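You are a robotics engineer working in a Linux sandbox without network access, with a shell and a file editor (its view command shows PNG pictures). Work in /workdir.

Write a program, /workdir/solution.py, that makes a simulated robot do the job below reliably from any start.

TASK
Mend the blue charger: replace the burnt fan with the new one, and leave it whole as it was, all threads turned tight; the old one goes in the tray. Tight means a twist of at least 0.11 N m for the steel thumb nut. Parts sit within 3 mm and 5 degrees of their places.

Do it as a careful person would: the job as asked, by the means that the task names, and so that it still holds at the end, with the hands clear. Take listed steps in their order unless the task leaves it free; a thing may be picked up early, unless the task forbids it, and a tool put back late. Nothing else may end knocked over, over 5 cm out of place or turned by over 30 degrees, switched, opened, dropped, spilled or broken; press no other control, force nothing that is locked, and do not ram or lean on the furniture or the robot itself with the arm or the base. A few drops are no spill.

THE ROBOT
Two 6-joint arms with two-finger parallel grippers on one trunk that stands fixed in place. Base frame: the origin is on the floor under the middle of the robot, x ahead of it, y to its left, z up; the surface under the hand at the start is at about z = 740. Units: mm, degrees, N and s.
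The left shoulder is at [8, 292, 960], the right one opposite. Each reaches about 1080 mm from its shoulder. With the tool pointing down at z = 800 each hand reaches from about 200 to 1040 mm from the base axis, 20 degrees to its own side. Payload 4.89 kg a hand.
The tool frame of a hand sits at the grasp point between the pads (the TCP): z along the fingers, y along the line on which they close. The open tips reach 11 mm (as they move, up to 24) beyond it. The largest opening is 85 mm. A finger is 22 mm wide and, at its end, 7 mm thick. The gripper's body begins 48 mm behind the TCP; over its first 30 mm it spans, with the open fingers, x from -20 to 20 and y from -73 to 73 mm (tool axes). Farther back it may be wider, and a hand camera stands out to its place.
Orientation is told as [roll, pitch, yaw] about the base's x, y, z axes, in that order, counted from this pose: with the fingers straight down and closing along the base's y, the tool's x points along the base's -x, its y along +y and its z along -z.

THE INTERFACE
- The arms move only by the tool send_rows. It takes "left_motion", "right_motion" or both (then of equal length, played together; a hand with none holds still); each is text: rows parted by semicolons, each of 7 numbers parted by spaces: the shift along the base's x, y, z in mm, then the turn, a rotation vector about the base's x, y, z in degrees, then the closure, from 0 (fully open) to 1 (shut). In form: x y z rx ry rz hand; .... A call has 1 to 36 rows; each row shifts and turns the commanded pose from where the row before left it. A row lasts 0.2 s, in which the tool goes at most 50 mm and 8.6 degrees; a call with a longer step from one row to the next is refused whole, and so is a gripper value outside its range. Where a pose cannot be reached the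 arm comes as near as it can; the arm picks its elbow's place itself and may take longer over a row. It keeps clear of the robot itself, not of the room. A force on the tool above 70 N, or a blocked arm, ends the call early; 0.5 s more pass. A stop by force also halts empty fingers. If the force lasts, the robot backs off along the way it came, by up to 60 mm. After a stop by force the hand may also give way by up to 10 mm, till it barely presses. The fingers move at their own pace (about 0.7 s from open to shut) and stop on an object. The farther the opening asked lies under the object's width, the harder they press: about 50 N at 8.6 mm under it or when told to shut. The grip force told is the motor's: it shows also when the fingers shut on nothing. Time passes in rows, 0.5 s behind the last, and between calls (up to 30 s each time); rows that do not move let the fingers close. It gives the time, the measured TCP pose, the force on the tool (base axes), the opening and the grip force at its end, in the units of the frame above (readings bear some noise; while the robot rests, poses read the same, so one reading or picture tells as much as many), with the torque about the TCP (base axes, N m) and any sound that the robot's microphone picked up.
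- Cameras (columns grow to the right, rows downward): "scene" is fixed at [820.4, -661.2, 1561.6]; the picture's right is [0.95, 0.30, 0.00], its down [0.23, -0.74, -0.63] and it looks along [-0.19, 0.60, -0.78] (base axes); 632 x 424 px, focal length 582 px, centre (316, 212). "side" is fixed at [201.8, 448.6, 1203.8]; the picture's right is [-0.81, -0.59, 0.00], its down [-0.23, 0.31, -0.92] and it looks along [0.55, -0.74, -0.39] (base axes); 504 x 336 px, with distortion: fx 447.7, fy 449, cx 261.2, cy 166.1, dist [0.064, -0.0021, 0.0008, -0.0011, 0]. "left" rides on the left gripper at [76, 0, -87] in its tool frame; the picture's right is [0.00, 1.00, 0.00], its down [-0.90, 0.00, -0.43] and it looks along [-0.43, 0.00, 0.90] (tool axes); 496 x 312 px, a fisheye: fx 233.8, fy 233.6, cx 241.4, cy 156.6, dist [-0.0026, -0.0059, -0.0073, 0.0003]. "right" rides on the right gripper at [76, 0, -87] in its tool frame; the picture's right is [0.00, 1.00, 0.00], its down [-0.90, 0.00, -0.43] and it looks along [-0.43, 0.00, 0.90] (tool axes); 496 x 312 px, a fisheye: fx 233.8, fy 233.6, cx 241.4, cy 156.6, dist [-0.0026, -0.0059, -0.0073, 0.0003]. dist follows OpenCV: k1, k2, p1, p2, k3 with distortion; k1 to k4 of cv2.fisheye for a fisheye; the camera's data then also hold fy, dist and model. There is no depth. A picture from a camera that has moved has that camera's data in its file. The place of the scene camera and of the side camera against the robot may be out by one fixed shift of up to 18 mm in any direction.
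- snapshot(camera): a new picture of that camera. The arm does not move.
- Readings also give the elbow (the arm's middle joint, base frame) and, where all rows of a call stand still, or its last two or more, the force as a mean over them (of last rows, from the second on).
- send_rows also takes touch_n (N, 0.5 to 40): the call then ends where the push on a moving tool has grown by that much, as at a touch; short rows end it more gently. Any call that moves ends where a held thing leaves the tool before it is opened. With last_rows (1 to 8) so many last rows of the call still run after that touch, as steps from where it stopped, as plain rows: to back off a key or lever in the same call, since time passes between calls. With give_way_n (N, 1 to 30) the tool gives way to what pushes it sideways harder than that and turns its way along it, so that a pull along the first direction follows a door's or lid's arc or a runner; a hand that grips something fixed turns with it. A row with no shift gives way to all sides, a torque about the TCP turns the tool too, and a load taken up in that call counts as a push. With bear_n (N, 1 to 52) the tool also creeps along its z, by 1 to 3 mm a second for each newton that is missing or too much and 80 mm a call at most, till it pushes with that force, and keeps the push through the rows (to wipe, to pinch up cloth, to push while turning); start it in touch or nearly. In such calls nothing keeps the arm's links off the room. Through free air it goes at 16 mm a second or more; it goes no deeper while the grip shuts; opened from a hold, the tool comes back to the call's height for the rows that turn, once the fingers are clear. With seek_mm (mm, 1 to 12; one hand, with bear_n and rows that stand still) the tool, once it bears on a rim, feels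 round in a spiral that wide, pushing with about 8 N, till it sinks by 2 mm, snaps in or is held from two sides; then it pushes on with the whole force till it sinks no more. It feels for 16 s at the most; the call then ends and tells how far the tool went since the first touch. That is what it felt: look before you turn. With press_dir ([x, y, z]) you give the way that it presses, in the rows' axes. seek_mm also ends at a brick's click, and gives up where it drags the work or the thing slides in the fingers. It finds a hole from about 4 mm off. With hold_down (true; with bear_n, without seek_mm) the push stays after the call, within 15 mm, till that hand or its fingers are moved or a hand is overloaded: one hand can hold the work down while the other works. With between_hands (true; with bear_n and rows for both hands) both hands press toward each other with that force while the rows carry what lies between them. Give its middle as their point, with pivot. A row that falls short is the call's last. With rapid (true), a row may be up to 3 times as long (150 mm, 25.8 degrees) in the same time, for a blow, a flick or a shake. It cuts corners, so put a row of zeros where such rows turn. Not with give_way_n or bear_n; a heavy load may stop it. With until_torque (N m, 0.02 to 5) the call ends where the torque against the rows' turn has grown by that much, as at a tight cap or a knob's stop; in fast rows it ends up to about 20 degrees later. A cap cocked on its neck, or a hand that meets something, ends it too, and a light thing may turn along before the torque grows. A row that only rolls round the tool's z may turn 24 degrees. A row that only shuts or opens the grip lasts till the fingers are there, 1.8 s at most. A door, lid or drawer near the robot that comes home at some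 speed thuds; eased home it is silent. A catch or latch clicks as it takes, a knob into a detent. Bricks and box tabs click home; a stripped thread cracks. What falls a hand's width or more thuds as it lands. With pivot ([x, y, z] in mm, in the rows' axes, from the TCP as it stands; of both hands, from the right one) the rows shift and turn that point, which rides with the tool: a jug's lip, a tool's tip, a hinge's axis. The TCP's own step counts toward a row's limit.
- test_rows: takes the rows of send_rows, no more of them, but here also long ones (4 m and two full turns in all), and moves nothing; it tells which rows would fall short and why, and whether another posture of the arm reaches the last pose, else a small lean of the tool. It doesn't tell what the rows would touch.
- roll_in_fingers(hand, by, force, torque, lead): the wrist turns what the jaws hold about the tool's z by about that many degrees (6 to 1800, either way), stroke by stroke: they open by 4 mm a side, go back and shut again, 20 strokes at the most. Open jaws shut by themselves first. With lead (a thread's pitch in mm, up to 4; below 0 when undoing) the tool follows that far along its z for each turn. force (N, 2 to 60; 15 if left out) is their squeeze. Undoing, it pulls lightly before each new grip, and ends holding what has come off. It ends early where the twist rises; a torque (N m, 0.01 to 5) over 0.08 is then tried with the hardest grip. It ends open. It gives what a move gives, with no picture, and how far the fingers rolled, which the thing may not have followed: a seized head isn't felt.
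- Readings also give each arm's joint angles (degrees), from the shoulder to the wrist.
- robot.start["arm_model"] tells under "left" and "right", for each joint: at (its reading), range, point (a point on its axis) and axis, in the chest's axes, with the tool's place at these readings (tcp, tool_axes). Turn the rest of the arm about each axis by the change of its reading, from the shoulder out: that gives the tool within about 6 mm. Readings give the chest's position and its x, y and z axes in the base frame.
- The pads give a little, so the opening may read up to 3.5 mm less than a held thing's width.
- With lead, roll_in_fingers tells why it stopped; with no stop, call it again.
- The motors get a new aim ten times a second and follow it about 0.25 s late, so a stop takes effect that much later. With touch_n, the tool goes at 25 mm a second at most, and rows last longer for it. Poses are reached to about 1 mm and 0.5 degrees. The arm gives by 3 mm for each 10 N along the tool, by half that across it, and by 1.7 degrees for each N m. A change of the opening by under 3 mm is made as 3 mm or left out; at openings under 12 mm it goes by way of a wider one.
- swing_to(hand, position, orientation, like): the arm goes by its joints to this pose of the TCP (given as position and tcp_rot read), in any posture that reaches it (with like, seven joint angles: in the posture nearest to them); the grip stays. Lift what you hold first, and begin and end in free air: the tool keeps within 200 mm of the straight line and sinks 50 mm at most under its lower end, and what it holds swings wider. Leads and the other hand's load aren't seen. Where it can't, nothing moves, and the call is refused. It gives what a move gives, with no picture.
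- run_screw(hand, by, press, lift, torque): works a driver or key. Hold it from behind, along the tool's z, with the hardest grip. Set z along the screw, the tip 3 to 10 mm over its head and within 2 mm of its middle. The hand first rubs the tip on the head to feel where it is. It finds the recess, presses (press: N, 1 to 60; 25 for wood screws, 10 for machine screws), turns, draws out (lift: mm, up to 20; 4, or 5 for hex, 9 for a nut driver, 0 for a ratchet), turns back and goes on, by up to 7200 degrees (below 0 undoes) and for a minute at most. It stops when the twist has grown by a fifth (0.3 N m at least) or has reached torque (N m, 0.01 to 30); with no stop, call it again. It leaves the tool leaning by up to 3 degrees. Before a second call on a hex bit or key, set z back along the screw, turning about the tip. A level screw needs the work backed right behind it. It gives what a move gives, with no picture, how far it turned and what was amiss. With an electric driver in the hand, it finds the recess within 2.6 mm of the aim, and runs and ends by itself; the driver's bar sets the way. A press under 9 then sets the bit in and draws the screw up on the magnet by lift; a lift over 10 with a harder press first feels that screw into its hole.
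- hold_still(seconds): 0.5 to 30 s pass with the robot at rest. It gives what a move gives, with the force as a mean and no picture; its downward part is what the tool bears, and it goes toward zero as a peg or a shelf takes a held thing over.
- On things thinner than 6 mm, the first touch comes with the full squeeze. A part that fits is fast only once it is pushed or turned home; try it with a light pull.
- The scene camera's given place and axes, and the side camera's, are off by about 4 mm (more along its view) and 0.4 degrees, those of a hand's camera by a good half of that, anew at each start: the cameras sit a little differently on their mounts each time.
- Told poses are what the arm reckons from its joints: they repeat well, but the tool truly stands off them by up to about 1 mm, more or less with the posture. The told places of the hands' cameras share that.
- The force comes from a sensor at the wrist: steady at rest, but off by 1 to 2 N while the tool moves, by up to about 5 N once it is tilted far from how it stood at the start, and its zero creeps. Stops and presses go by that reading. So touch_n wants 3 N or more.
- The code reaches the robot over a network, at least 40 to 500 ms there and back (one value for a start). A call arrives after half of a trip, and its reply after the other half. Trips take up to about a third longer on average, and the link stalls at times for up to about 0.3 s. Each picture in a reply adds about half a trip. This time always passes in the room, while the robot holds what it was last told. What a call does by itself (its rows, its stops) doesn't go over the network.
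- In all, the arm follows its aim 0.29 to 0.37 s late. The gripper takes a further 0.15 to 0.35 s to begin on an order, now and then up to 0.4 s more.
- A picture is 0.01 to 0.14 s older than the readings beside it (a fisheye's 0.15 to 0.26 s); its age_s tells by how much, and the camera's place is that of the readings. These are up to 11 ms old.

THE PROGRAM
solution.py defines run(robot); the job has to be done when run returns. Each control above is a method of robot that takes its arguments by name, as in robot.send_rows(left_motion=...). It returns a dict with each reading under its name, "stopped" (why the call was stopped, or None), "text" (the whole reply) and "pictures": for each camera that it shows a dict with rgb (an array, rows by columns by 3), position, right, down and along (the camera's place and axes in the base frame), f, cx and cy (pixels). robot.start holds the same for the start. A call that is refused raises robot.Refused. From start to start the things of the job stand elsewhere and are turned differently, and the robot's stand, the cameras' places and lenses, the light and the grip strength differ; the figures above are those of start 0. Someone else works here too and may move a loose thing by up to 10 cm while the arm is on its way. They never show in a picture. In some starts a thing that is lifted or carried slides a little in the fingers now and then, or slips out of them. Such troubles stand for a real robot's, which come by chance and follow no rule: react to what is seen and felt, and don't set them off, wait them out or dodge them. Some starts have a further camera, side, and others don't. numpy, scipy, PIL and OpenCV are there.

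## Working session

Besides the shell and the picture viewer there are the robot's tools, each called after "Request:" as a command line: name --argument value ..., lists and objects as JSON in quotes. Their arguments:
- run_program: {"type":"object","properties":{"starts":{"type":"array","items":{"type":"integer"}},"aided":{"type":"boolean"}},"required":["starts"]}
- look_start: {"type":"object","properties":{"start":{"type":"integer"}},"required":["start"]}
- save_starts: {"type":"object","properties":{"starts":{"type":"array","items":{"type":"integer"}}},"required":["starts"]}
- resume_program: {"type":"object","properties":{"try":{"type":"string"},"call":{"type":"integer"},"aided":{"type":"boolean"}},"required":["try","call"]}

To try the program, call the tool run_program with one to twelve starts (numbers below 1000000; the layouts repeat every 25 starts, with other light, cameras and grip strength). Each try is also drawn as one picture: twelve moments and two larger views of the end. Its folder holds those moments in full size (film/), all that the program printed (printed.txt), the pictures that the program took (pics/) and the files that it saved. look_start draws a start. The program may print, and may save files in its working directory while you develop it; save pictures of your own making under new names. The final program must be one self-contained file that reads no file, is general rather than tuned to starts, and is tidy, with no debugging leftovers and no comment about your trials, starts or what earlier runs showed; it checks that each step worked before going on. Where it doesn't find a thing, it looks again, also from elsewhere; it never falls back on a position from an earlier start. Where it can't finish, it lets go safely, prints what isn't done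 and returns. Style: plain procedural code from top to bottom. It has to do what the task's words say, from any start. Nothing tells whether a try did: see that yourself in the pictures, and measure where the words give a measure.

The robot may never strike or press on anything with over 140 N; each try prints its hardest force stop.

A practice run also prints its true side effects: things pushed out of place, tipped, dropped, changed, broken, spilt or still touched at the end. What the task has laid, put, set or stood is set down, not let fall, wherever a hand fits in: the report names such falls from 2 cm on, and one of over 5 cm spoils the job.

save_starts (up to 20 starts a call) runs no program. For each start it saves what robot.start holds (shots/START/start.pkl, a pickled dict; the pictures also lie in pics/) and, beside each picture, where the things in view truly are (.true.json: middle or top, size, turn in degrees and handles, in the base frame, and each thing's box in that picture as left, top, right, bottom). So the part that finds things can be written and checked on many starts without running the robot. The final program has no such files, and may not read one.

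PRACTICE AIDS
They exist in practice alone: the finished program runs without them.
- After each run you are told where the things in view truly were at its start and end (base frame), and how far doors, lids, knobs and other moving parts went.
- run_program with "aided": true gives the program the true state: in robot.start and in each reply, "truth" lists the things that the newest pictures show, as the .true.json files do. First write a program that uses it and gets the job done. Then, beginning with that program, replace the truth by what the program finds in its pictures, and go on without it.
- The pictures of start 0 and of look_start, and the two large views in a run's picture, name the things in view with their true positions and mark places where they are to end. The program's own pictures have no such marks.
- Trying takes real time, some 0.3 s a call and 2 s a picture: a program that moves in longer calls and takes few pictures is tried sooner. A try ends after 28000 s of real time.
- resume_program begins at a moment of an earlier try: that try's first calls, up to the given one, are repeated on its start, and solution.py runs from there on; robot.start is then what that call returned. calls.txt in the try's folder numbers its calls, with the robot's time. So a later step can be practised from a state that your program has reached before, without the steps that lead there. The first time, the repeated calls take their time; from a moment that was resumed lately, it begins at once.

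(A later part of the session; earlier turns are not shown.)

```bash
        part, axes = turned(state['things'][name], angle), turn([0, -pitch, 0])
        tilt, lean = stance((None, axes))
        up_now, up_then = (part[1] @ axes.T)[2], turn([0, lean, 0])[2]
        for aside in np.linspace(-0.8 * half, 0.8 * half, 13) if up_now[2] > 0.74 else ():
            grip = [aside, 0, -tip] - axes[:, 2] * height(name) / 2, axes
            grip = raised(grip, min(12, *(((tips @ up).min() - (place(grip, corners(name)) @ up).min() - gap) / up[2]
                                          for up, gap in ((up_now, 0.5), (up_then, -5 if tilt else -1)))))
            x, _, z = place(grip, gripped).T
            covered, hand = np.minimum(11 - np.abs(x), z + tip).max(), compose(part, inverse(grip))
            if covered > 2:
                yield hand, grip, 3 * min(covered, 7) - 0.5 * tilt - 0.1 * (tilt_of(hand) + abs(lean) + abs(aside))


def fetch(robot, name):
    """Pick up a part that lies amiss, in a grip that brings it nearer to upright. A grip that failed counts less."""
    def worth(way):
        tried = sum(apart(way[0], hand) < 12 and np.linalg.norm(turn_of(way[0][1] @ hand[1].T)) < 25 for hand in state['tried'])
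        return way[2] + merit(way[0], open_width(name), name) - 20 * tried

    hand, grip, _ = max(any_grips(name), key=worth, default=(None, None, None))
    if hand is None:
        raise Failed('the %s offers no grip' % name)
    log('fetch', name, hand, tilt_of(hand), grip, stance(grip), _, clearance(hand, open_width(name), name))
    state['tried'].append(hand)
    above = place(state['things'][name], corners(name))[:, 2].max() + 32 - hand[0][2]
    set_fingers(robot, open_width(name))
    travel(robot, raised(hand, above + 10))
    grasp(robot, name, hand, above)
    hold(name, grip)
    draw_up(robot, 25)


# ---------------------------------------------------------------- putting down

def set_down(robot, target):
    """Lower the held part till it stands at the target, and let go. A stray part is set down by touch alone."""
    name = state['held']
    travel(robot, raised(hand_for(target), free_height() - hand_for(target)[0][2]))
    if not state['astray']:
        measure_grip(robot)
    hand = hand_for(target)
    go(robot, raised(hand, free_height() - hand[0][2]))
    touched = feel(robot, raised(hand, 14), 5, 7) or feel(robot, raised(hand, -14), 1.5, 3.5)
    if not state['astray']:
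        measure_grip(robot)
    part = compose(state['hand'], state['grip'])
    log('down', name, touched, part, lowest(name, part))
    if not touched or abs(lowest(name, part) - target[0][2]) > (13 if state['astray'] else 5):
        raise Failed('the %s did not come to stand' % name)
    release(robot)
    state['things'][name] = flat_pose(*part[0][:2], target[0][2], yaw_of(part))
    rise(robot)


def park(robot, name):
    """Stand the held part on a free piece of the mat near the charger. A steep lean goes to the arm's right."""
    points, free, lean = area_grid(MAT_Z), state['bare'].copy(), stance(state['grip'])[1]
    for other, pose in state['things'].items():
        if other != name:
            outside = np.abs(local(flat_pose(*pose[0], yaw_of(pose)), points)[..., :2]) - BOXES[kind(other)][1][:2]
            free &= outside.max(-1) > (20 if other == 'new fan' or other in state['astray'] else 8)
    room = CELL * cv2.distanceTransform(free.astype(np.uint8), cv2.DIST_L2, 5)
    from_charger, from_shoulder = (np.linalg.norm((points - point)[..., :2], axis=-1)
                                   for point in (state['things']['charger'][0], state['shoulder']))
    worth = 1.5 * np.minimum(room, 42 + breadth(name) / 2) - 0.1 * from_charger - 0.3 * np.maximum(0, from_shoulder - 820)
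    spots = sorted(zip(worth[::4, ::4][free[::4, ::4]], points[::4, ::4][free[::4, ::4]]), key=lambda spot: -spot[0])
    choices = []
    for value, spot in spots[:600 if lean > 35 else 30]:
        for wrist in (90,) if lean > 35 else range(-150, 151, 20):
            target = spot, pitched(with_wrist(flat_pose(*spot, 0), wrist), lean)[1] @ state['grip'][1]
            choices.append((value + merit(hand_for(target), open_width(name), name), target))
    if not choices:
        raise Failed('there is no room on the mat')
    target = max(choices, key=lambda choice: choice[0])[1]
    log('park', name, target, lean, clearance(hand_for(target), open_width(name), name))
    state['bare'] &= np.linalg.norm((points - target[0])[..., :2], axis=-1) > 12
    set_down(robot, target)


def check_in_tray(robot, name):
    find(robot, 'tray')
    find(robot, name)
    if np.abs(local(state['things']['tray'], state['things'][name][0])[:2]).max() > 28:
        raise Failed('the %s is not in the tray' % name)


def put_in_tray(robot, name):
    """Set the held fan down in the middle of the tray, with the fingers along its longer side."""
    find(robot, 'tray')
    floor = raised(state['things']['tray'], TRAY_Z - MAT_Z)
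    target = max((compose(turned(floor, angle), flat_pose(-4.5, 0, 0, 0)) for angle in (0, 180)),
                 key=lambda pose: merit(hand_for(pose), open_width(name), 'tray'))
    set_down(robot, target)
    check_in_tray(robot, name)
    state['done'].append(name)


def onto_studs(robot, target, depth):
    """Bring the held part over the studs' tips, and lower it onto them by this depth."""
    over = raised(target, STUD_Z + 4.5 - target[0][2])
    travel(robot, raised(hand_for(over), 14))
    check_unmoved(measure_grip(robot), 'charger')
    line_up(robot, hand_for(over))
    start = state['hand'][0][2]
    touched = feel(robot, raised(state['aim'], -4.5 - depth), 1.2, 3)
    log('tips', touched, start - state['hand'][0][2] - 4.5)
    return touched


def seek_studs(robot):
    send(robot, [np.zeros(6)] * 2, bear_n=8, seek_mm=3)
    state['aim'] = state['hand']
    log('seek', state['hand'])


def held_height(robot):
    measure_grip(robot)
    return compose(state['hand'], state['grip'])[0][2]


def on_studs(robot, name):
    """Look whether a part sits on the studs, on top of what is known to be there."""
    if kind(name) != 'nut':
        view = find(robot, 'charger')
        return fit_stack(view, name)[1] > max(0.65, fit_stack(view, state['stack'][-1] if state['stack'] else None)[1])
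    view = find_studs(robot, yaw_of(state['things']['charger']))
    near = (-0.7, 0, 0.7)
    pose, score = best_match([view], LOOSE_MODELS['nut'], seat(name), [near, near, np.arange(-1, 7, 0.5), 0, 0, 0])
    log('nut there', name, relative(state['things']['charger'], pose), score)
    return score > 0.6


def slide_on(robot, name):
    """Slide the held part down the studs, press it home and let go."""
    find_studs(robot, yaw_of(seat(name)) - yaw_of(state['grip']))
    if onto_studs(robot, seat(name), 7) and feel(robot, raised(state['aim'], -6), 1, 7):
        seek_studs(robot)
    home = SEAT_Z[name] - state['grip'][0][2]
    if state['hand'][0][2] > home + 4:
        feel(robot, aim_at_height(home + 2), 2.5, 8)
    touched = feel(robot, aim_at_height(home - 8), 1, 12 if name == 'new fan' else 6)
    view, near, part = look(robot), np.arange(-2, 2.1, 0.5), compose(state['hand'], state['grip'])
    view['boxes'] = []
    yaw = yaw_of(part) + wrap(yaw_of(seat(name)) - yaw_of(part), 90)
    pose, score = best_match([view], STACK_MODELS[name], flat_pose(*part[0][:2], DECK_Z, yaw),
                             [near, near, np.arange(-2, 12, 0.5), 0, 0, (-0.7, 0, 0.7)])
    log('home', name, touched, state['hand'][0][2] - home, pose[0][2] - DECK_Z, score)
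    if not touched or score < 0.6 or pose[0][2] > DECK_Z + 2.5:
        raise Failed('the %s did not go home' % name)
    release(robot)
    rise(robot)
    if not on_studs(robot, name):
        raise Failed('the %s does not sit on the studs' % name)
    state['stack'] += members(name)


def screw_on(robot, nut):
    """Set the held nut on its stud, turn it down and make it tight."""
    find_studs(robot, yaw_of(with_wrist(seat(nut), -WRIST_LIMIT)))
    touched = onto_studs(robot, with_wrist(seat(nut), -WRIST_LIMIT), 10)
    if touched and held_height(robot) > STUD_Z - 2:
        seek_studs(robot)
    z = held_height(robot)
    log('nut on', touched, z)
    if not touched or not SEAT_Z['nut'] + 1.5 < z < STUD_Z - 1.5:
        raise Failed('the %s did not find its stud' % nut)
    state['held'] = None
    state['nuts'].append(nut)
    move(robot, raised(state['aim'], -1))
    total = 0
    for stroke in range(12):
        if stroke:
            regrip(robot, nut, -WRIST_LIMIT)
        before = state['wrist']
        seated = roll(robot, before - WRIST_LIMIT, 20 if total < 1500 else 12, PITCH, until_torque=0.09)
        total += state['wrist'] - before
        log('stroke', total, seated)
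        if seated:
            break
        if stroke == 1 and comes_free(robot):
            hold(nut, flat_pose(0, 0, -GRIP_DEPTH['nut'], 0))
            raise Failed('the thread of the %s did not catch' % nut)
    if not seated or total < 1000:
        raise Failed('the %s did not run down its thread' % nut)
    tighten(robot, nut)
    set_fingers(robot, open_width(nut))
    rise(robot)
    state['done'].append(nut)


def tighten(robot, nut):
    """Turn a seated nut till a fresh grip meets well over the twist asked for at once."""
    for _ in range(8):
        regrip(robot, nut, 0)
        stopped = roll(robot, -100, 3, until_torque=0.22)
        log('tighten', stopped, state['wrist'])
        regrip(robot, nut, 0)
        firm = roll(robot, -16, 2, until_torque=0.14)
        log('firm', firm, state['wrist'])
        if firm:
            roll(robot, -12, 2)
            return
    raise Failed('the %s does not get tight' % nut)


# ---------------------------------------------------------------- the job

TASKS = {
    'old fan': (put_in_tray, 'put the burnt fan in the tray'),
    'new fan': (slide_on, 'fit the new fan'),
    'filter': (slide_on, 'put the filter back'),
    'guard': (slide_on, 'put the guard back'),
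    'nut 1': (screw_on, 'screw the first nut tight'),
    'nut 2': (screw_on, 'screw the second nut tight'),
}
MOVES, MISHAPS = 150, 16


def unfinished():
    """The parts that are not yet where they are to end, in the order of the work."""
    fitted = [] if 'old fan' in state['stack'] else state['stack']
    return [name for name in TASKS if name not in fitted + state['done']]


def next_part():
    """The part that the work asks for next, or None if all are in place."""
    if 'old fan' in state['stack']:
        top = (state['stack'] + state['nuts'][::-1])[-1]
        return 'cover' if top == 'guard' else top
    name = next(iter(unfinished()), None)
    return 'cover' if name == 'filter' and 'cover' in (state['held'], *state['things']) else name


def recover(robot, name):
    """After a mishap with a part, get the hand clear. The part is astray till it is seen again."""
    state['aim'] = state['hand']
    if state['held'] and not is_gripped(state['held']):
        state['held'] = None
    if state['held'] == 'cover':
        state.update(held='guard', grip=compose(state['grip'], flat_pose(0, 0, height('filter'), 0)))
    last_seen = state['things'].get(name, flat_pose(*state['hand'][0][:2], MAT_Z, 0))
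    forget(name)
    for part in members(name):
        state['astray'].add(part)
        state['things'][part] = last_seen
    if not state['held']:
        set_fingers(robot, min(FULLY_OPEN, state['width'] + 12))
    draw_up(robot, np.clip(STUD_Z + 40 - state['hand'][0][2], 1, 60))


def gather(robot):
    """See where a stray part is: on the studs, upright on the mat with room to grip it, or else to be fetched."""
    astray = state['astray']
    for name in ('cover', *TASKS):
        comes_next = SEAT_Z[kind(name)] == DECK_Z + sum(height(part) for part in state['stack'])
        if astray.issuperset(members(name)) and comes_next and on_studs(robot, name):
            for part in members(name):
                forget(part)
                astray.remove(part)
                state['nuts' if part in STUDS else 'stack'].append(part)
    astray -= {'old fan', 'new fan'}
    if not astray:
        return
    name = locate(robot)
    pose = state['things'][name]
    flat = flat_pose(*pose[0][:2], MAT_Z, yaw_of(pose))
    room = max(clearance(grip_on(name, flat, angle), open_width(name), name) for angle in grip_angles(name))
    if tilt_of(pose) < 4 and pose[0][2] < MAT_Z + 2.5 and room > 2:
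        state['things'][name] = flat
        astray.remove(name)
    else:
        fetch(robot, name)


def advance(robot, name):
    """Do the next move with this part."""
    if state['held'] and (state['astray'] or name != next_part()):
        park(robot, name)
    elif state['held']:
        TASKS[members(name)[0]][0](robot, name)
    elif state['astray']:
        gather(robot)
    elif name in state['nuts']:
        unscrew(robot, name)
    elif members(name)[0] in state['stack']:
        lift_off(robot, name)
    else:
        pick_up(robot, name)


def mend(robot):
    """Go on move by move, and after a mishap from how things then stand, till a last look finds all in place."""
    name, upset, mishaps = None, False, 0
    for _ in range(MOVES):
        try:
            if upset:
                recover(robot, name)
                upset = False
            name = state['held'] or min(state['astray'], default=None) or next_part()
            log('NEXT', name, state['held'], state['astray'])
            if name:
                advance(robot, name)
                continue
            for name in STUDS:
                if not on_studs(robot, name):
                    raise Failed('the %s is not on its stud' % name)
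            name = 'old fan'
            check_in_tray(robot, name)
            return
        except (Failed, robot.Refused) as trouble:
            print('Mishap: %s.' % trouble)
            upset, mishaps = True, mishaps + 1
            if mishaps == MISHAPS:
                break
    raise Failed('too much went wrong')


def let_go(robot):
    """Set down what the hand holds, and get clear of the work."""
    state['aim'] = state['hand']
    if state['held'] and is_gripped(state['held']):
        state['astray'].add(state['held'])
        try:
            park(robot, state['held'])
        except (Failed, robot.Refused):
            state['held'] = None
            feel(robot, aim_at_height(MAT_Z + 12), 2, 4)
    state['held'] = None
    set_fingers(robot, min(FULLY_OPEN, state['width'] + 12))
    move(robot, within_reach(aim_at_height(max(state['aim'][0][2], 1000))))


def run(robot):
    start = robot.start
    state.clear()
    state.update(opening=FULLY_OPEN, mount=np.zeros(6), held=None, things={}, astray=set(), tried=[],
                 stack=['old fan', 'filter', 'guard'], nuts=list(STUDS), done=[],
                 shoulder=start['chest position'] + np.array(start['arm_model']['right']['point'][0]) @ start['chest axes'])
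    note(start)
    try:
        park_left_arm(robot)
        survey(robot)
        calibrate(robot)
        mend(robot)
        print('Done: the new fan is in, both nuts are tight and the burnt fan is in the tray.')
    except (Failed, Missing, robot.Refused) as trouble:
        print('Stopped: %s. Not done: %s.' % (trouble, ', '.join(TASKS[name][1] for name in unfinished()) or 'the last check'))
    let_go(robot)
E
python3 - <<'E'
s=open('/workdir/dev/p4_find.py').read()
s=s.replace('''    """Find the charger as finely as its studs need it, with the hand at this yaw."""''','''    """Find the charger as finely as its studs need it, with the hand at this yaw. Gives the view."""''').replace("""    state['things']['charger'] = charger


def survey""","""    state['things']['charger'] = charger
    return view


def survey""")
open('/workdir/dev/p4_find.py','w').write(s)
E
sed -i "s/done=set()/done=[]/" lib.py
cat > t40.py <<'E'
from lib import *
import time
for r,s,k in [(23,201,0),(24,206,0),(30,206,0),(30,206,8),(25,211,0),(26,109,0),(27,214,0),(31,203,0)]:
    V=[restore(pic(r,s,n+k)) for n in range(1,9)]; t=time.time()
    P=plates_in(V); print(r,s,k,'%.1fs'%(time.time()-t),[(n,fmt(p),round(tilt_of(p))) for n,p in P.items()])
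    name={201:'guard',206:'filter',109:'guard',214:'guard'}.get(s)
    if name in P:
        state['things'][name]=P[name]; state['astray']={name}; state['stack']=[x for x in state['stack'] if x!=name]
        t=time.time(); W=list(any_grips(name)); W.sort(key=lambda w:-(w[2]+merit(w[0],72,name)))
        for w in W[:2]: print('     ',len(W),fmt(w[0]),'tilt %.0f'%tilt_of(w[0]),'slope %.2f'%w[0][1][2,1],fmt(w[1]),stance(w[1]),'%.1f'%w[2],'room %.1f'%clearance(w[0],72,name),'%.1fs'%(time.time()-t))
for r,s,k in [(31,203,0),(32,212,0)]:
    V=[restore(pic(r,s,n+k)) for n in range(1,9)]; state['astray']={'nut 1'}
    g,sc=search(V,'nut 1'); print(fmt(g),sc)
    V=[restore(pic(r,s,n+8)) for n in range(1,9)]; near=range(-6,7)
    found = [(*best_match(V, model, g, [near, near, 0, 0, 0, yaws]), st) for model, yaws, st in NUT_STANCES]
    print([(fmt(f[0]),round(f[1],2)) for f in found]); p,sc,st=max(found,key=lambda f:f[1]); name='nut 1'
    state['things'][name]=compose(p,st)
    t=time.time(); W=list(any_grips(name)); W.sort(key=lambda w:-(w[2]+merit(w[0],28,name)))
    for w in W[:4]: print('     ',len(W),fmt(w[0]),'tilt %.0f'%tilt_of(w[0]),fmt(w[1]),stance(w[1]),'%.1f'%w[2],'room %.1f'%clearance(w[0],28,name),'%.1fs'%(time.time()-t),place(w[1],[[0,0,6],[0,0,14]]).ravel())
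for d in sorted(glob.glob('/workdir/runs/01[5679]_start*')):
    V=[load(f) for f in sorted(glob.glob(d+'/00[12]_survey.pkl'))]
    state['things']={}; learn_mat(V); map_mat(V); c=restore(glob.glob(d+'/011_*')[0]); T=state['things']; state['things']={}; learn_mat(V); map_mat(V)
    print(d[-3:],state['bare'].sum(),['%.2f %.0f'%(sc,apart(p,T[n])) for n in ('charger','tray','new fan') for p,sc in [search(V,n)]],end=' ')
E
python3 t40.py
```

```text
23 201 0 1.5s [('guard', '(690.9 -136.4 823.2 | -84.7)', 54), ('filter', '(657.5 -103.9 823.5 | -7.5)', 3)]
      148 (690.8 -147.8 855.4 | 16.6) tilt 36 slope 0.33 (18.6 0.0 -28.6 | 0.0) (0, -20.0) 12.5 room 17.1 0.1s
      148 (690.5 -148.1 856.3 | 12.6) tilt 28 slope 0.33 (14.0 0.0 -32.2 | 0.0) (0, -30.0) 12.0 room 16.6 0.1s
24 206 0 0.9s [('guard', '(772.5 -242.5 741.9 | -105.2)', 0)]
30 206 0 0.5s []
30 206 8 0.3s [('filter', '(696.4 37.0 773.4 | -104.0)', 90)]
      171 (715.5 32.8 803.2 | 165.2) tilt 40 slope 0.02 (-4.2 0.0 -35.4 | 0.0) (0, 50.0) 11.2 room 1.4 0.1s
      171 (706.2 35.0 798.8 | 165.7) tilt 20 slope 0.02 (0.7 0.0 -27.3 | 0.0) (0, 62.0) 12.4 room -0.4 0.1s
25 211 0 1.1s [('guard', '(762.9 -207.8 742.8 | 60.2)', 1)]
26 109 0 2.3s [('guard', '(819.5 -42.3 833.7 | 133.4)', 1)]
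      440 (814.1 -36.8 852.9 | 133.4) tilt 1 slope -0.01 (-8.0 0.0 -19.2 | 0.0) (0, 0.0) 20.1 room 5.8 0.2s
      440 (811.3 -33.9 852.9 | 133.4) tilt 1 slope -0.01 (-12.0 0.0 -19.1 | 0.0) (0, 0.0) 19.7 room 6.0 0.2s
27 214 0 1.5s [('guard', '(596.0 -65.2 750.6 | -3.1)', 179), ('filter', '(679.8 -178.3 822.7 | -107.1)', 2)]
      440 (590.0 -65.0 764.7 | -3.4) tilt 31 slope 0.01 (-2.0 0.0 -15.3 | 180.0) (90, 60.0) -37.9 room 25.5 0.2s
      440 (585.3 -64.7 764.7 | -3.4) tilt 31 slope 0.01 (2.0 0.0 -17.6 | 180.0) (90, 60.0) -38.1 room 24.7 0.2s
31 203 0 0.1s []
(647.5 -225.0 742.0 | 0.0) 0.6692918539047241
[('(648.5 -225.0 742.0 | 0.0)', 0.56), ('(647.5 -225.0 742.0 | 0.0)', 0.75), ('(647.5 -226.0 742.0 | 18.0)', 0.4)]
      936 (655.1 -229.4 768.5 | 150.0) tilt 30 (1.4 0.0 -15.2 | 180.0) (90, 60.0) -44.5 room 43.7 0.3s [ -1.63   0.   -20.38  -5.63   0.   -27.3 ]
      936 (651.9 -232.6 768.5 | 120.0) tilt 30 (1.4 0.0 -15.2 | 180.0) (90, 60.0) -44.5 room 67.0 0.3s [ -1.63   0.   -20.38  -5.63   0.   -27.3 ]
      936 (647.5 -233.8 768.5 | 90.0) tilt 30 (1.4 0.0 -15.2 | 180.0) (90, 60.0) -44.5 room 94.3 0.3s [ -1.63   0.   -20.38  -5.63   0.   -27.3 ]
      936 (656.7 -230.3 768.3 | 150.0) tilt 40 (0.2 0.0 -16.2 | 180.0) (90, 50.0) -46.0 room 44.5 0.3s [ -3.62   0.   -20.83  -8.77   0.   -26.96]
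(697.5 -30.0 742.0 | 0.0) 0.6116750240325928
[('(698.5 -28.0 742.0 | 0.0)', 0.3), ('(698.5 -28.0 742.0 | 0.0)', 0.32), ('(697.5 -31.0 742.0 | 90.0)', 0.46)]
      276 (697.5 -20.9 768.5 | -90.0) tilt 20 (9.8 0.0 -23.2 | 0.0) (0, 62.0) 7.1 room 24.8 0.1s [  4.14   0.   -21.16  -3.38   0.   -18.42]
      276 (697.5 -21.8 769.0 | -90.0) tilt 20 (8.7 0.0 -23.4 | 0.0) (0, 62.0) 6.5 room 25.4 0.1s [  3.07   0.   -21.38  -4.44   0.   -18.64]
      276 (697.5 -19.7 768.5 | -90.0) tilt 20 (10.8 0.0 -23.6 | 0.0) (0, 62.0) 5.8 room 24.8 0.1s [  5.21   0.   -21.55  -2.31   0.   -18.81]
      276 (697.5 -18.6 768.5 | -90.0) tilt 20 (11.9 0.0 -24.0 | 0.0) (0, 62.0) 4.6 room 24.5 0.1s [  6.27   0.   -21.93  -1.24   0.   -19.2 ]
100 23948 ['0.52 5', '0.58 0', '0.55 2'] 105 21146 ['0.34 6', '0.48 11', '0.56 2'] 124 26320 ['0.36 5', '0.59 0', '0.54 0'] 101 27166 ['0.40 5', '0.59 0', '0.56 0'] 113 22632 ['0.40 4', '0.50 0', '0.49 2'] 115 27220 ['0.31 58', '0.47 11', '0.57 0'] 130 21239 ['0.33 9', '0.46 11', '0.53 2'] 149 25811 ['0.36 11', '0.65 0', '0.53 2'] 109 30058 ['0.35 7', '0.64 0', '0.45 2'] 126 26726 ['0.40 8', '0.58 0', '0.54 0'] 138 22737 ['0.41 4', '0.52 2', '0.49 2'] 140 26895 ['0.31 35', '0.49 0', '0.58 0'] 155 21588 ['0.33 7', '0.46 25', '0.59 0'] 174 26368 ['0.36 4', '0.57 4', '0.57 0'] 201 26945 ['0.41 4', '0.58 0', '0.54 0'] 202 28024 ['0.42 8', '0.45 2', '0.58 2'] 203 22573 ['0.32 8', '0.50 0', '0.55 4'] 204 26319 ['0.30 5', '0.61 2', '0.49 4'] 206 20123 ['0.41 7', '0.52 0', '0.41 10'] 207 19855 ['0.51 1', '0.56 4', '0.52 4'] 208 26405 ['0.34 9', '0.48 13', '0.67 2'] 210 29068 ['0.38 9', '0.51 0', '0.62 0'] 211 27950 ['0.31 60', '0.47 28', '0.42 2'] 212 23908 ['0.36 4', '0.49 0', '0.57 2'] 214 19472 ['0.36 6', '0.56 0', '0.32 4'] 216 28006 ['0.46 4', '0.50 0', '0.51 2'] 
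```

```bash
cd /workdir/dev; ls -la; cat mk.sh; wc -l p*.py harness.py
```

```text
total 63988
drwxr-xr-x 4 agent agent     4096 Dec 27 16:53 .
drwxr-xr-x 9 agent agent     4096 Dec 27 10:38 ..
-rw-r--r-- 1 agent agent     3589 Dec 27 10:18 base.py
-rw-r--r-- 1 agent agent 65193034 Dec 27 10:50 big.pkl
-rw-r--r-- 1 agent agent     1766 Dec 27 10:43 c1.py
-rw-r--r-- 1 agent agent     6874 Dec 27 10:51 cal.pkl
-rw-r--r-- 1 agent agent      613 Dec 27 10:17 crop.py
-rw-r--r-- 1 agent agent     1056 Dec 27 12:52 e1.py
-rw-r--r-- 1 agent agent      992 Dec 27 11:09 e10.py
-rw-r--r-- 1 agent agent      561 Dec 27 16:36 e11.py
-rw-r--r-- 1 agent agent      299 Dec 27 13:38 e2.py
-rw-r--r-- 1 agent agent     1161 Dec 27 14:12 e3.py
-rw-r--r-- 1 agent agent     2977 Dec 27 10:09 e4.py
-rw-r--r-- 1 agent agent     2138 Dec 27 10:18 e5.py
-rw-r--r-- 1 agent agent     1717 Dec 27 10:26 e6.py
-rw-r--r-- 1 agent agent     3019 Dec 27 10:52 e7.py
-rw-r--r-- 1 agent agent     3120 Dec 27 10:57 e8.py
-rw-r--r-- 1 agent agent     1952 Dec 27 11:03 e9.py
-rw-r--r-- 1 agent agent     1474 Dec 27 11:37 harness.py
-rw-r--r-- 1 agent agent     2524 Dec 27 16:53 lib.py
-rw-r--r-- 1 agent agent      439 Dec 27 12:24 look.py
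-rwxr-xr-x 1 agent agent      204 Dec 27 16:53 mk.sh
-rw-r--r-- 1 agent agent     1298 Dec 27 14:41 mkres.py
-rw-r--r-- 1 agent agent      176 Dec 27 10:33 mount0.npy
drwxr-xr-x 2 agent agent     4096 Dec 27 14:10 old1
drwxr-xr-x 2 agent agent     4096 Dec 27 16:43 old2
-rw-r--r-- 1 agent agent     3797 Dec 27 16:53 p1_head.py
-rw-r--r-- 1 agent agent     6164 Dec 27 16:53 p2_motion.py
-rw-r--r-- 1 agent agent    13461 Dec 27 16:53 p3_vision.py
-rw-r--r-- 1 agent agent    15741 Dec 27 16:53 p4_find.py
-rw-r--r-- 1 agent agent     5888 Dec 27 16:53 p4b_stray.py
-rw-r--r-- 1 agent agent    24036 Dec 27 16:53 p5_job.py
-rwxr-xr-x 1 agent agent      131 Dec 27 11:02 pr.sh
-rw-r--r-- 1 agent agent      703 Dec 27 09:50 show.py
-rw-r--r-- 1 agent agent      857 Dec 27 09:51 t1.py
-rw-r--r-- 1 agent agent     1629 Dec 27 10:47 t10.py
-rw-r--r-- 1 agent agent     1879 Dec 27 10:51 t11.py
-rw-r--r-- 1 agent agent     1938 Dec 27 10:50 t12.py
-rw-r--r-- 1 agent agent     1407 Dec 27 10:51 t13.py
-rw-r--r-- 1 agent agent      948 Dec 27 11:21 t14.py
-rw-r--r-- 1 agent agent     1002 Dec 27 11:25 t15.py
-rw-r--r-- 1 agent agent      647 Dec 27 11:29 t16.py
-rw-r--r-- 1 agent agent     1189 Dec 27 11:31 t17.py
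-rw-r--r-- 1 agent agent     1823 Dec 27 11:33 t18.py
-rw-r--r-- 1 agent agent      676 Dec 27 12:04 t19.py
-rw-r--r-- 1 agent agent      571 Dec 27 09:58 t2.py
-rw-r--r-- 1 agent agent      679 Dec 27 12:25 t20.py
-rw-r--r-- 1 agent agent      728 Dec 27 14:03 t21.py
-rw-r--r-- 1 agent agent      364 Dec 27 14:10 t22.py
-rw-r--r-- 1 agent agent      982 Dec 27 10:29 t3.py
-rw-r--r-- 1 agent agent      284 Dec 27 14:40 t30.py
-rw-r--r-- 1 agent agent      607 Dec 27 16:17 t31.py
-rw-r--r-- 1 agent agent     1669 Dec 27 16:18 t32.py
-rw-r--r-- 1 agent agent     2646 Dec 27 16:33 t33.py
-rw-r--r-- 1 agent agent     3023 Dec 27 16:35 t34.py
-rw-r--r-- 1 agent agent     2526 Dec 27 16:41 t35.py
-rw-r--r-- 1 agent agent     1185 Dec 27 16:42 t36.py
-rw-r--r-- 1 agent agent      848 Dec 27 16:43 t37.py
-rw-r--r-- 1 agent agent     2222 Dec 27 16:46 t38.py
-rw-r--r-- 1 agent agent      706 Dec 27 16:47 t39.py
-rw-r--r-- 1 agent agent      965 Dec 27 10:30 t4.py
-rw-r--r-- 1 agent agent     2020 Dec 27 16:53 t40.py
-rw-r--r-- 1 agent agent     1419 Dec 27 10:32 t5.py
-rw-r--r-- 1 agent agent      814 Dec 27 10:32 t6.py
-rw-r--r-- 1 agent agent     1306 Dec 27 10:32 t7.py
-rw-r--r-- 1 agent agent     2150 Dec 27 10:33 t8.py
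-rw-r--r-- 1 agent agent     1826 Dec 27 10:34 t9.py
#!/bin/bash
# usage: mk.sh experiment.py
cd /workdir/dev; cat p1_head.py p2_motion.py p3_vision.py p4_find.py p4b_stray.py p5_job.py harness.py "$@" > ../solution.py; python3 -m py_compile ../solution.py
  156 p1_head.py
  157 p2_motion.py
  271 p3_vision.py
  318 p4_find.py
  105 p4b_stray.py
  553 p5_job.py
   31 harness.py
 1591 total
```

```bash
cd /workdir/dev; cat p1_head.py p2_motion.py
```

```text
"""Replace the burnt fan of the blue charger, with the right arm and its hand camera.

Lengths are in mm and angles in degrees. A pose is a pair (place, axes). The frame of a
part lies in the middle of its underside, that of the charger in the middle of its top;
x points to the plug and its socket. The guard and the filter under it are carried as one
part, the cover, unless a mishap parts them.
"""
import itertools
import math

import cv2
import numpy as np
from scipy.optimize import least_squares
from scipy.spatial.transform import Rotation

# The work.
MAT_Z = 742.0
TRAY_Z = MAT_Z + 4.0
DECK_Z = MAT_Z + 56.0
STUD_Z = DECK_Z + 51.5
STUDS = {'nut 1': (-25.0, -25.0), 'nut 2': (25.0, 25.0)}
SEAT_Z = {'old fan': DECK_Z, 'new fan': DECK_Z, 'cover': DECK_Z + 25, 'filter': DECK_Z + 25, 'guard': DECK_Z + 35,
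          'nut': DECK_Z + 43}
BOXES = {
    'charger': ((-88, -54, -56), (88, 54, 0)),
    'tray': ((-52, -60, 0), (52, 60, 24)),
    'old fan': ((-30, -30, 0), (30, 30, 25)),
    'new fan': ((-30, -30, 0), (30, 30, 25)),
    'cover': ((-30, -30, 0), (30, 30, 18)),
    'filter': ((-30, -30, 0), (30, 30, 10)),
    'guard': ((-30, -30, 0), (30, 30, 8)),
    'nut': ((-8, -8, 0), (8, 8, 14)),
}
PITCH = 0.8
BOARD_SLOPE = 1.5

# The robot.
FULLY_OPEN = 85.0
HAND_LENGTH = 242.0
ARM_LENGTH = 920.0
WRIST_OFFSET = 133.3
WRIST_LIMIT = 165.0
CAMERA_OFFSET = 76.0
TOOL_DOWN = np.diag([-1.0, 1.0, -1.0])
LEFT_PARKED = (450.0, 480.0, 1080.0)
TRAVEL_Z, VIEW_Z, LOOKOUT_Z = 905.0, 915.0, 1050.0
AREA_MIDDLE, AREA_HALF, CELL = (750.0, -80.0), 450.0, 2.5

state = {}


class Failed(Exception):
    """A step could not be done."""


class Missing(Exception):
    """A thing is nowhere to be found."""


def kind(name):
    return name.rstrip(' 12')


def members(name):
    return ['filter', 'guard'] if name == 'cover' else [name]


def breadth(name):
    return 2 * BOXES[kind(name)][1][1]


def height(name):
    return BOXES[kind(name)][1][2]


def corners(name):
    return np.array(list(itertools.product(*zip(*BOXES[kind(name)]))), float)


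# ---------------------------------------------------------------- geometry

def turn(rotvec):
    return Rotation.from_rotvec(np.asarray(rotvec, float), degrees=True).as_matrix()


def turn_of(axes):
    return Rotation.from_matrix(axes).as_rotvec(degrees=True)


def about_z(angle):
    return turn([0, 0, angle])


def wrap(angle, period=360.0):
    return (angle + period / 2) % period - period / 2


def flat_pose(x, y, z, yaw):
    return np.array([x, y, z], float), about_z(yaw)


def yaw_of(pose):
    return math.degrees(math.atan2(pose[1][1, 0], pose[1][0, 0]))


def tilt_of(pose):
    return math.degrees(math.acos(np.clip(pose[1][2, 2], -1, 1)))


def place(pose, points):
    return np.asarray(points, float) @ pose[1].T + pose[0]


def local(pose, points):
    return (np.asarray(points, float) - pose[0]) @ pose[1]


def compose(a, b):
    return place(a, b[0]), a[1] @ b[1]


def relative(a, b):
    """Pose b in the frame of pose a."""
    return local(a, b[0]), a[1].T @ b[1]


def inverse(pose):
    return relative(pose, flat_pose(0, 0, 0, 0))


def nudged(pose, change):
    """A pose after a shift and a turn, both in the base's axes."""
    return pose[0] + change[:3], turn(change[3:]) @ pose[1]


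def raised(pose, by):
    return pose[0] + [0, 0, by], pose[1]


def turned(pose, angle):
    return pose[0], pose[1] @ about_z(angle)


def pitched(pose, angle):
    return pose[0], pose[1] @ turn([0, angle, 0])


def apart(a, b):
    """The level distance between two poses."""
    return math.hypot(*(a[0] - b[0])[:2])


def tip_reach(width):
    """How far the finger tips stand beyond the TCP at this opening."""
    return float(np.interp(width, [0, 18, 25, 40, 60, 70, 85], [23.7, 23.6, 23.3, 21.9, 18.4, 15.8, 11.0]))


# ---------------------------------------------------------------- motion
# The hand's pose has its z upward, so that its yaw and tilt read like those of a part.
# Its camera stands on the side of -x.

def note(reply):
    """Keep the newest readings of the right hand."""
    axes = Rotation.from_euler('xyz', reply['right_tcp_rot'], degrees=True).as_matrix()
    state.update(reply=reply, hand=(np.array(reply['right_position'], float), axes), width=reply['right_grip_width'],
                 wrist=reply['right_joint angles'][-1])
    if reply.get('stopped') or 'aim' not in state:
        state['aim'] = state['hand']
    return reply


def is_gripped(name):
    return state['width'] > breadth(name) - 5


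def send(robot, steps, **options):
    """Play rows of shift and turn at the opening last asked. Tells whether they were stopped."""
    steps = np.diff(np.round(np.cumsum(steps, 0), 1), axis=0, prepend=0)
    closure = 1 - state['opening'] / FULLY_OPEN
    text = '; '.join(' '.join('%.1f' % value for value in step) + ' %.3f' % closure for step in steps)
    for step in steps:
        state['aim'] = nudged(state['aim'], step)
    stopped = bool(note(robot.send_rows(right_motion=text, **options))['stopped'])
    if state['held'] and not is_gripped(state['held']):
        raise Failed('the %s slipped out of the fingers' % state['held'])
    return stopped


def set_fingers(robot, opening):
    state['opening'] = opening
    send(robot, [np.zeros(6)])


def wrist_angle(pose):
    """The angle of the arm's last joint with the hand at this pose."""
    x, y, _ = place(pose, [0, 0, HAND_LENGTH]) - state['shoulder']
    bearing = math.atan2(y, x) - math.asin(WRIST_OFFSET / max(math.hypot(x, y), WRIST_OFFSET))
    x, y, _ = np.cross([-math.sin(bearing), math.cos(bearing), 0], pose[1][:, 2]) @ pose[1]
    return math.degrees(math.atan2(y, x))


def with_wrist(pose, angle):
    """The same pose, turned so that the arm's last joint stands at this angle."""
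    return turned(pose, wrist_angle(pose) - angle)


def stretch(pose):
    """How far from the shoulder this pose of the hand puts the wrist."""
    return np.linalg.norm(place(pose, [0, 0, HAND_LENGTH]) - state['shoulder'])


def within_reach(pose):
    """The pose itself or, where that is too far, the same with the hand leaning outward."""
    outward = pose[0] - state['shoulder']
    axis = np.array([outward[1], -outward[0], 0]) / math.hypot(outward[0], outward[1])
    for angle in np.arange(0, 35, 0.25):
        leaning = pose[0], turn(angle * axis) @ pose[1]
        if stretch(leaning) <= ARM_LENGTH:
            break
    return leaning


def path(start, goal, count):
    """So many steps from one pose to another: straight, and the way round that the wrist allows."""
    lean = np.cross(start[1][:, 2], goal[1][:, 2])
    lean *= math.degrees(math.atan2(np.linalg.norm(lean), start[1][:, 2] @ goal[1][:, 2])) / (np.linalg.norm(lean) + 1e-12)
    aim, steps = start, []
    for part in np.arange(1, count + 1) / count:
        pose = with_wrist(nudged(start, part * np.r_[goal[0] - start[0], lean]),
                          (1 - part) * wrist_angle(start) + part * wrist_angle(goal))
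        steps.append(np.round(np.r_[pose[0] - aim[0], turn_of(pose[1] @ aim[1].T)], 1))
        aim = nudged(aim, steps[-1])
    return steps


def move(robot, goal, step=45.0, rest=1, **options):
    """Go to a pose of the hand. Tells whether something stopped it on the way."""
    count = max(1, math.ceil(np.linalg.norm(goal[0] - state['aim'][0]) / step))
    while True:
        steps = path(state['aim'], goal, count)
        excess = max(np.linalg.norm(row[3:]) for row in steps) / 8.2
        if excess <= 1:
            break
        count = math.ceil(count * excess)
    steps += [np.zeros(6)] * rest
    return any(send(robot, steps[first:first + 36], **options) for first in range(0, len(steps), 36))


def go(robot, goal, **options):
    """Move through free air, and make sure of getting there."""
    goal = within_reach(goal)
    for _ in range(2):
        if move(robot, goal, **options):
            raise Failed('the hand met something on its way')
        if np.linalg.norm(goal[0] - state['hand'][0]) < 5:
            return
        state['aim'] = state['hand']
    raise Failed('the hand could not reach its aim')


def feel(robot, goal, step, force):
    """Go slowly toward a pose. Tells whether a touch came first."""
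    return move(robot, within_reach(goal), step=step, touch_n=force)


def aim_at_height(z):
    return raised(state['aim'], z - state['aim'][0][2])


def settle(robot, goal, within):
    """Correct what the arm's friction leaves over between the hand and a pose."""
    for _ in range(5):
        miss = np.r_[goal[0] - state['hand'][0], turn_of(goal[1] @ state['hand'][1].T)]
        if math.hypot(miss[0], miss[1]) <= within and np.abs(miss[3:]).max() <= 0.5:
            break
        send(robot, [0.6 * miss, np.zeros(6)])


def line_up(robot, goal):
    go(robot, goal)
    settle(robot, within_reach(goal), 0.3)


def free_height():
    """The height at which the hand, with what it holds, passes over everything."""
    return TRAVEL_Z + 35 * bool(state['astray'])


def rise(robot):
    if state['aim'][0][2] < free_height() - 3:
        go(robot, aim_at_height(free_height()), step=30, rest=0)


def travel(robot, goal):
    """Go up, across and down to a pose in free air."""
    rise(robot)
    if goal[0][2] < free_height():
        go(robot, raised(goal, free_height() - goal[0][2]), rest=0)
    go(robot, goal)


def roll(robot, angle, per_row, lead=0.0, **options):
    """Turn the hand about its own axis, along a thread of this lead. Tells whether it was stopped."""
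    count = max(1, math.ceil(abs(angle) / per_row))
    axis = state['aim'][1][:, 2]
    return send(robot, [np.r_[0, 0, lead / 360, axis] * angle / count] * count + [np.zeros(6)], **options)


def park_left_arm(robot):
    shift = np.array(LEFT_PARKED) - state['reply']['left_position']
    count = max(1, math.ceil(np.linalg.norm(shift) / 40))
    note(robot.send_rows(left_motion='; '.join(['%.1f %.1f %.1f 0 0 0 0' % tuple(shift / count)] * count)))
```

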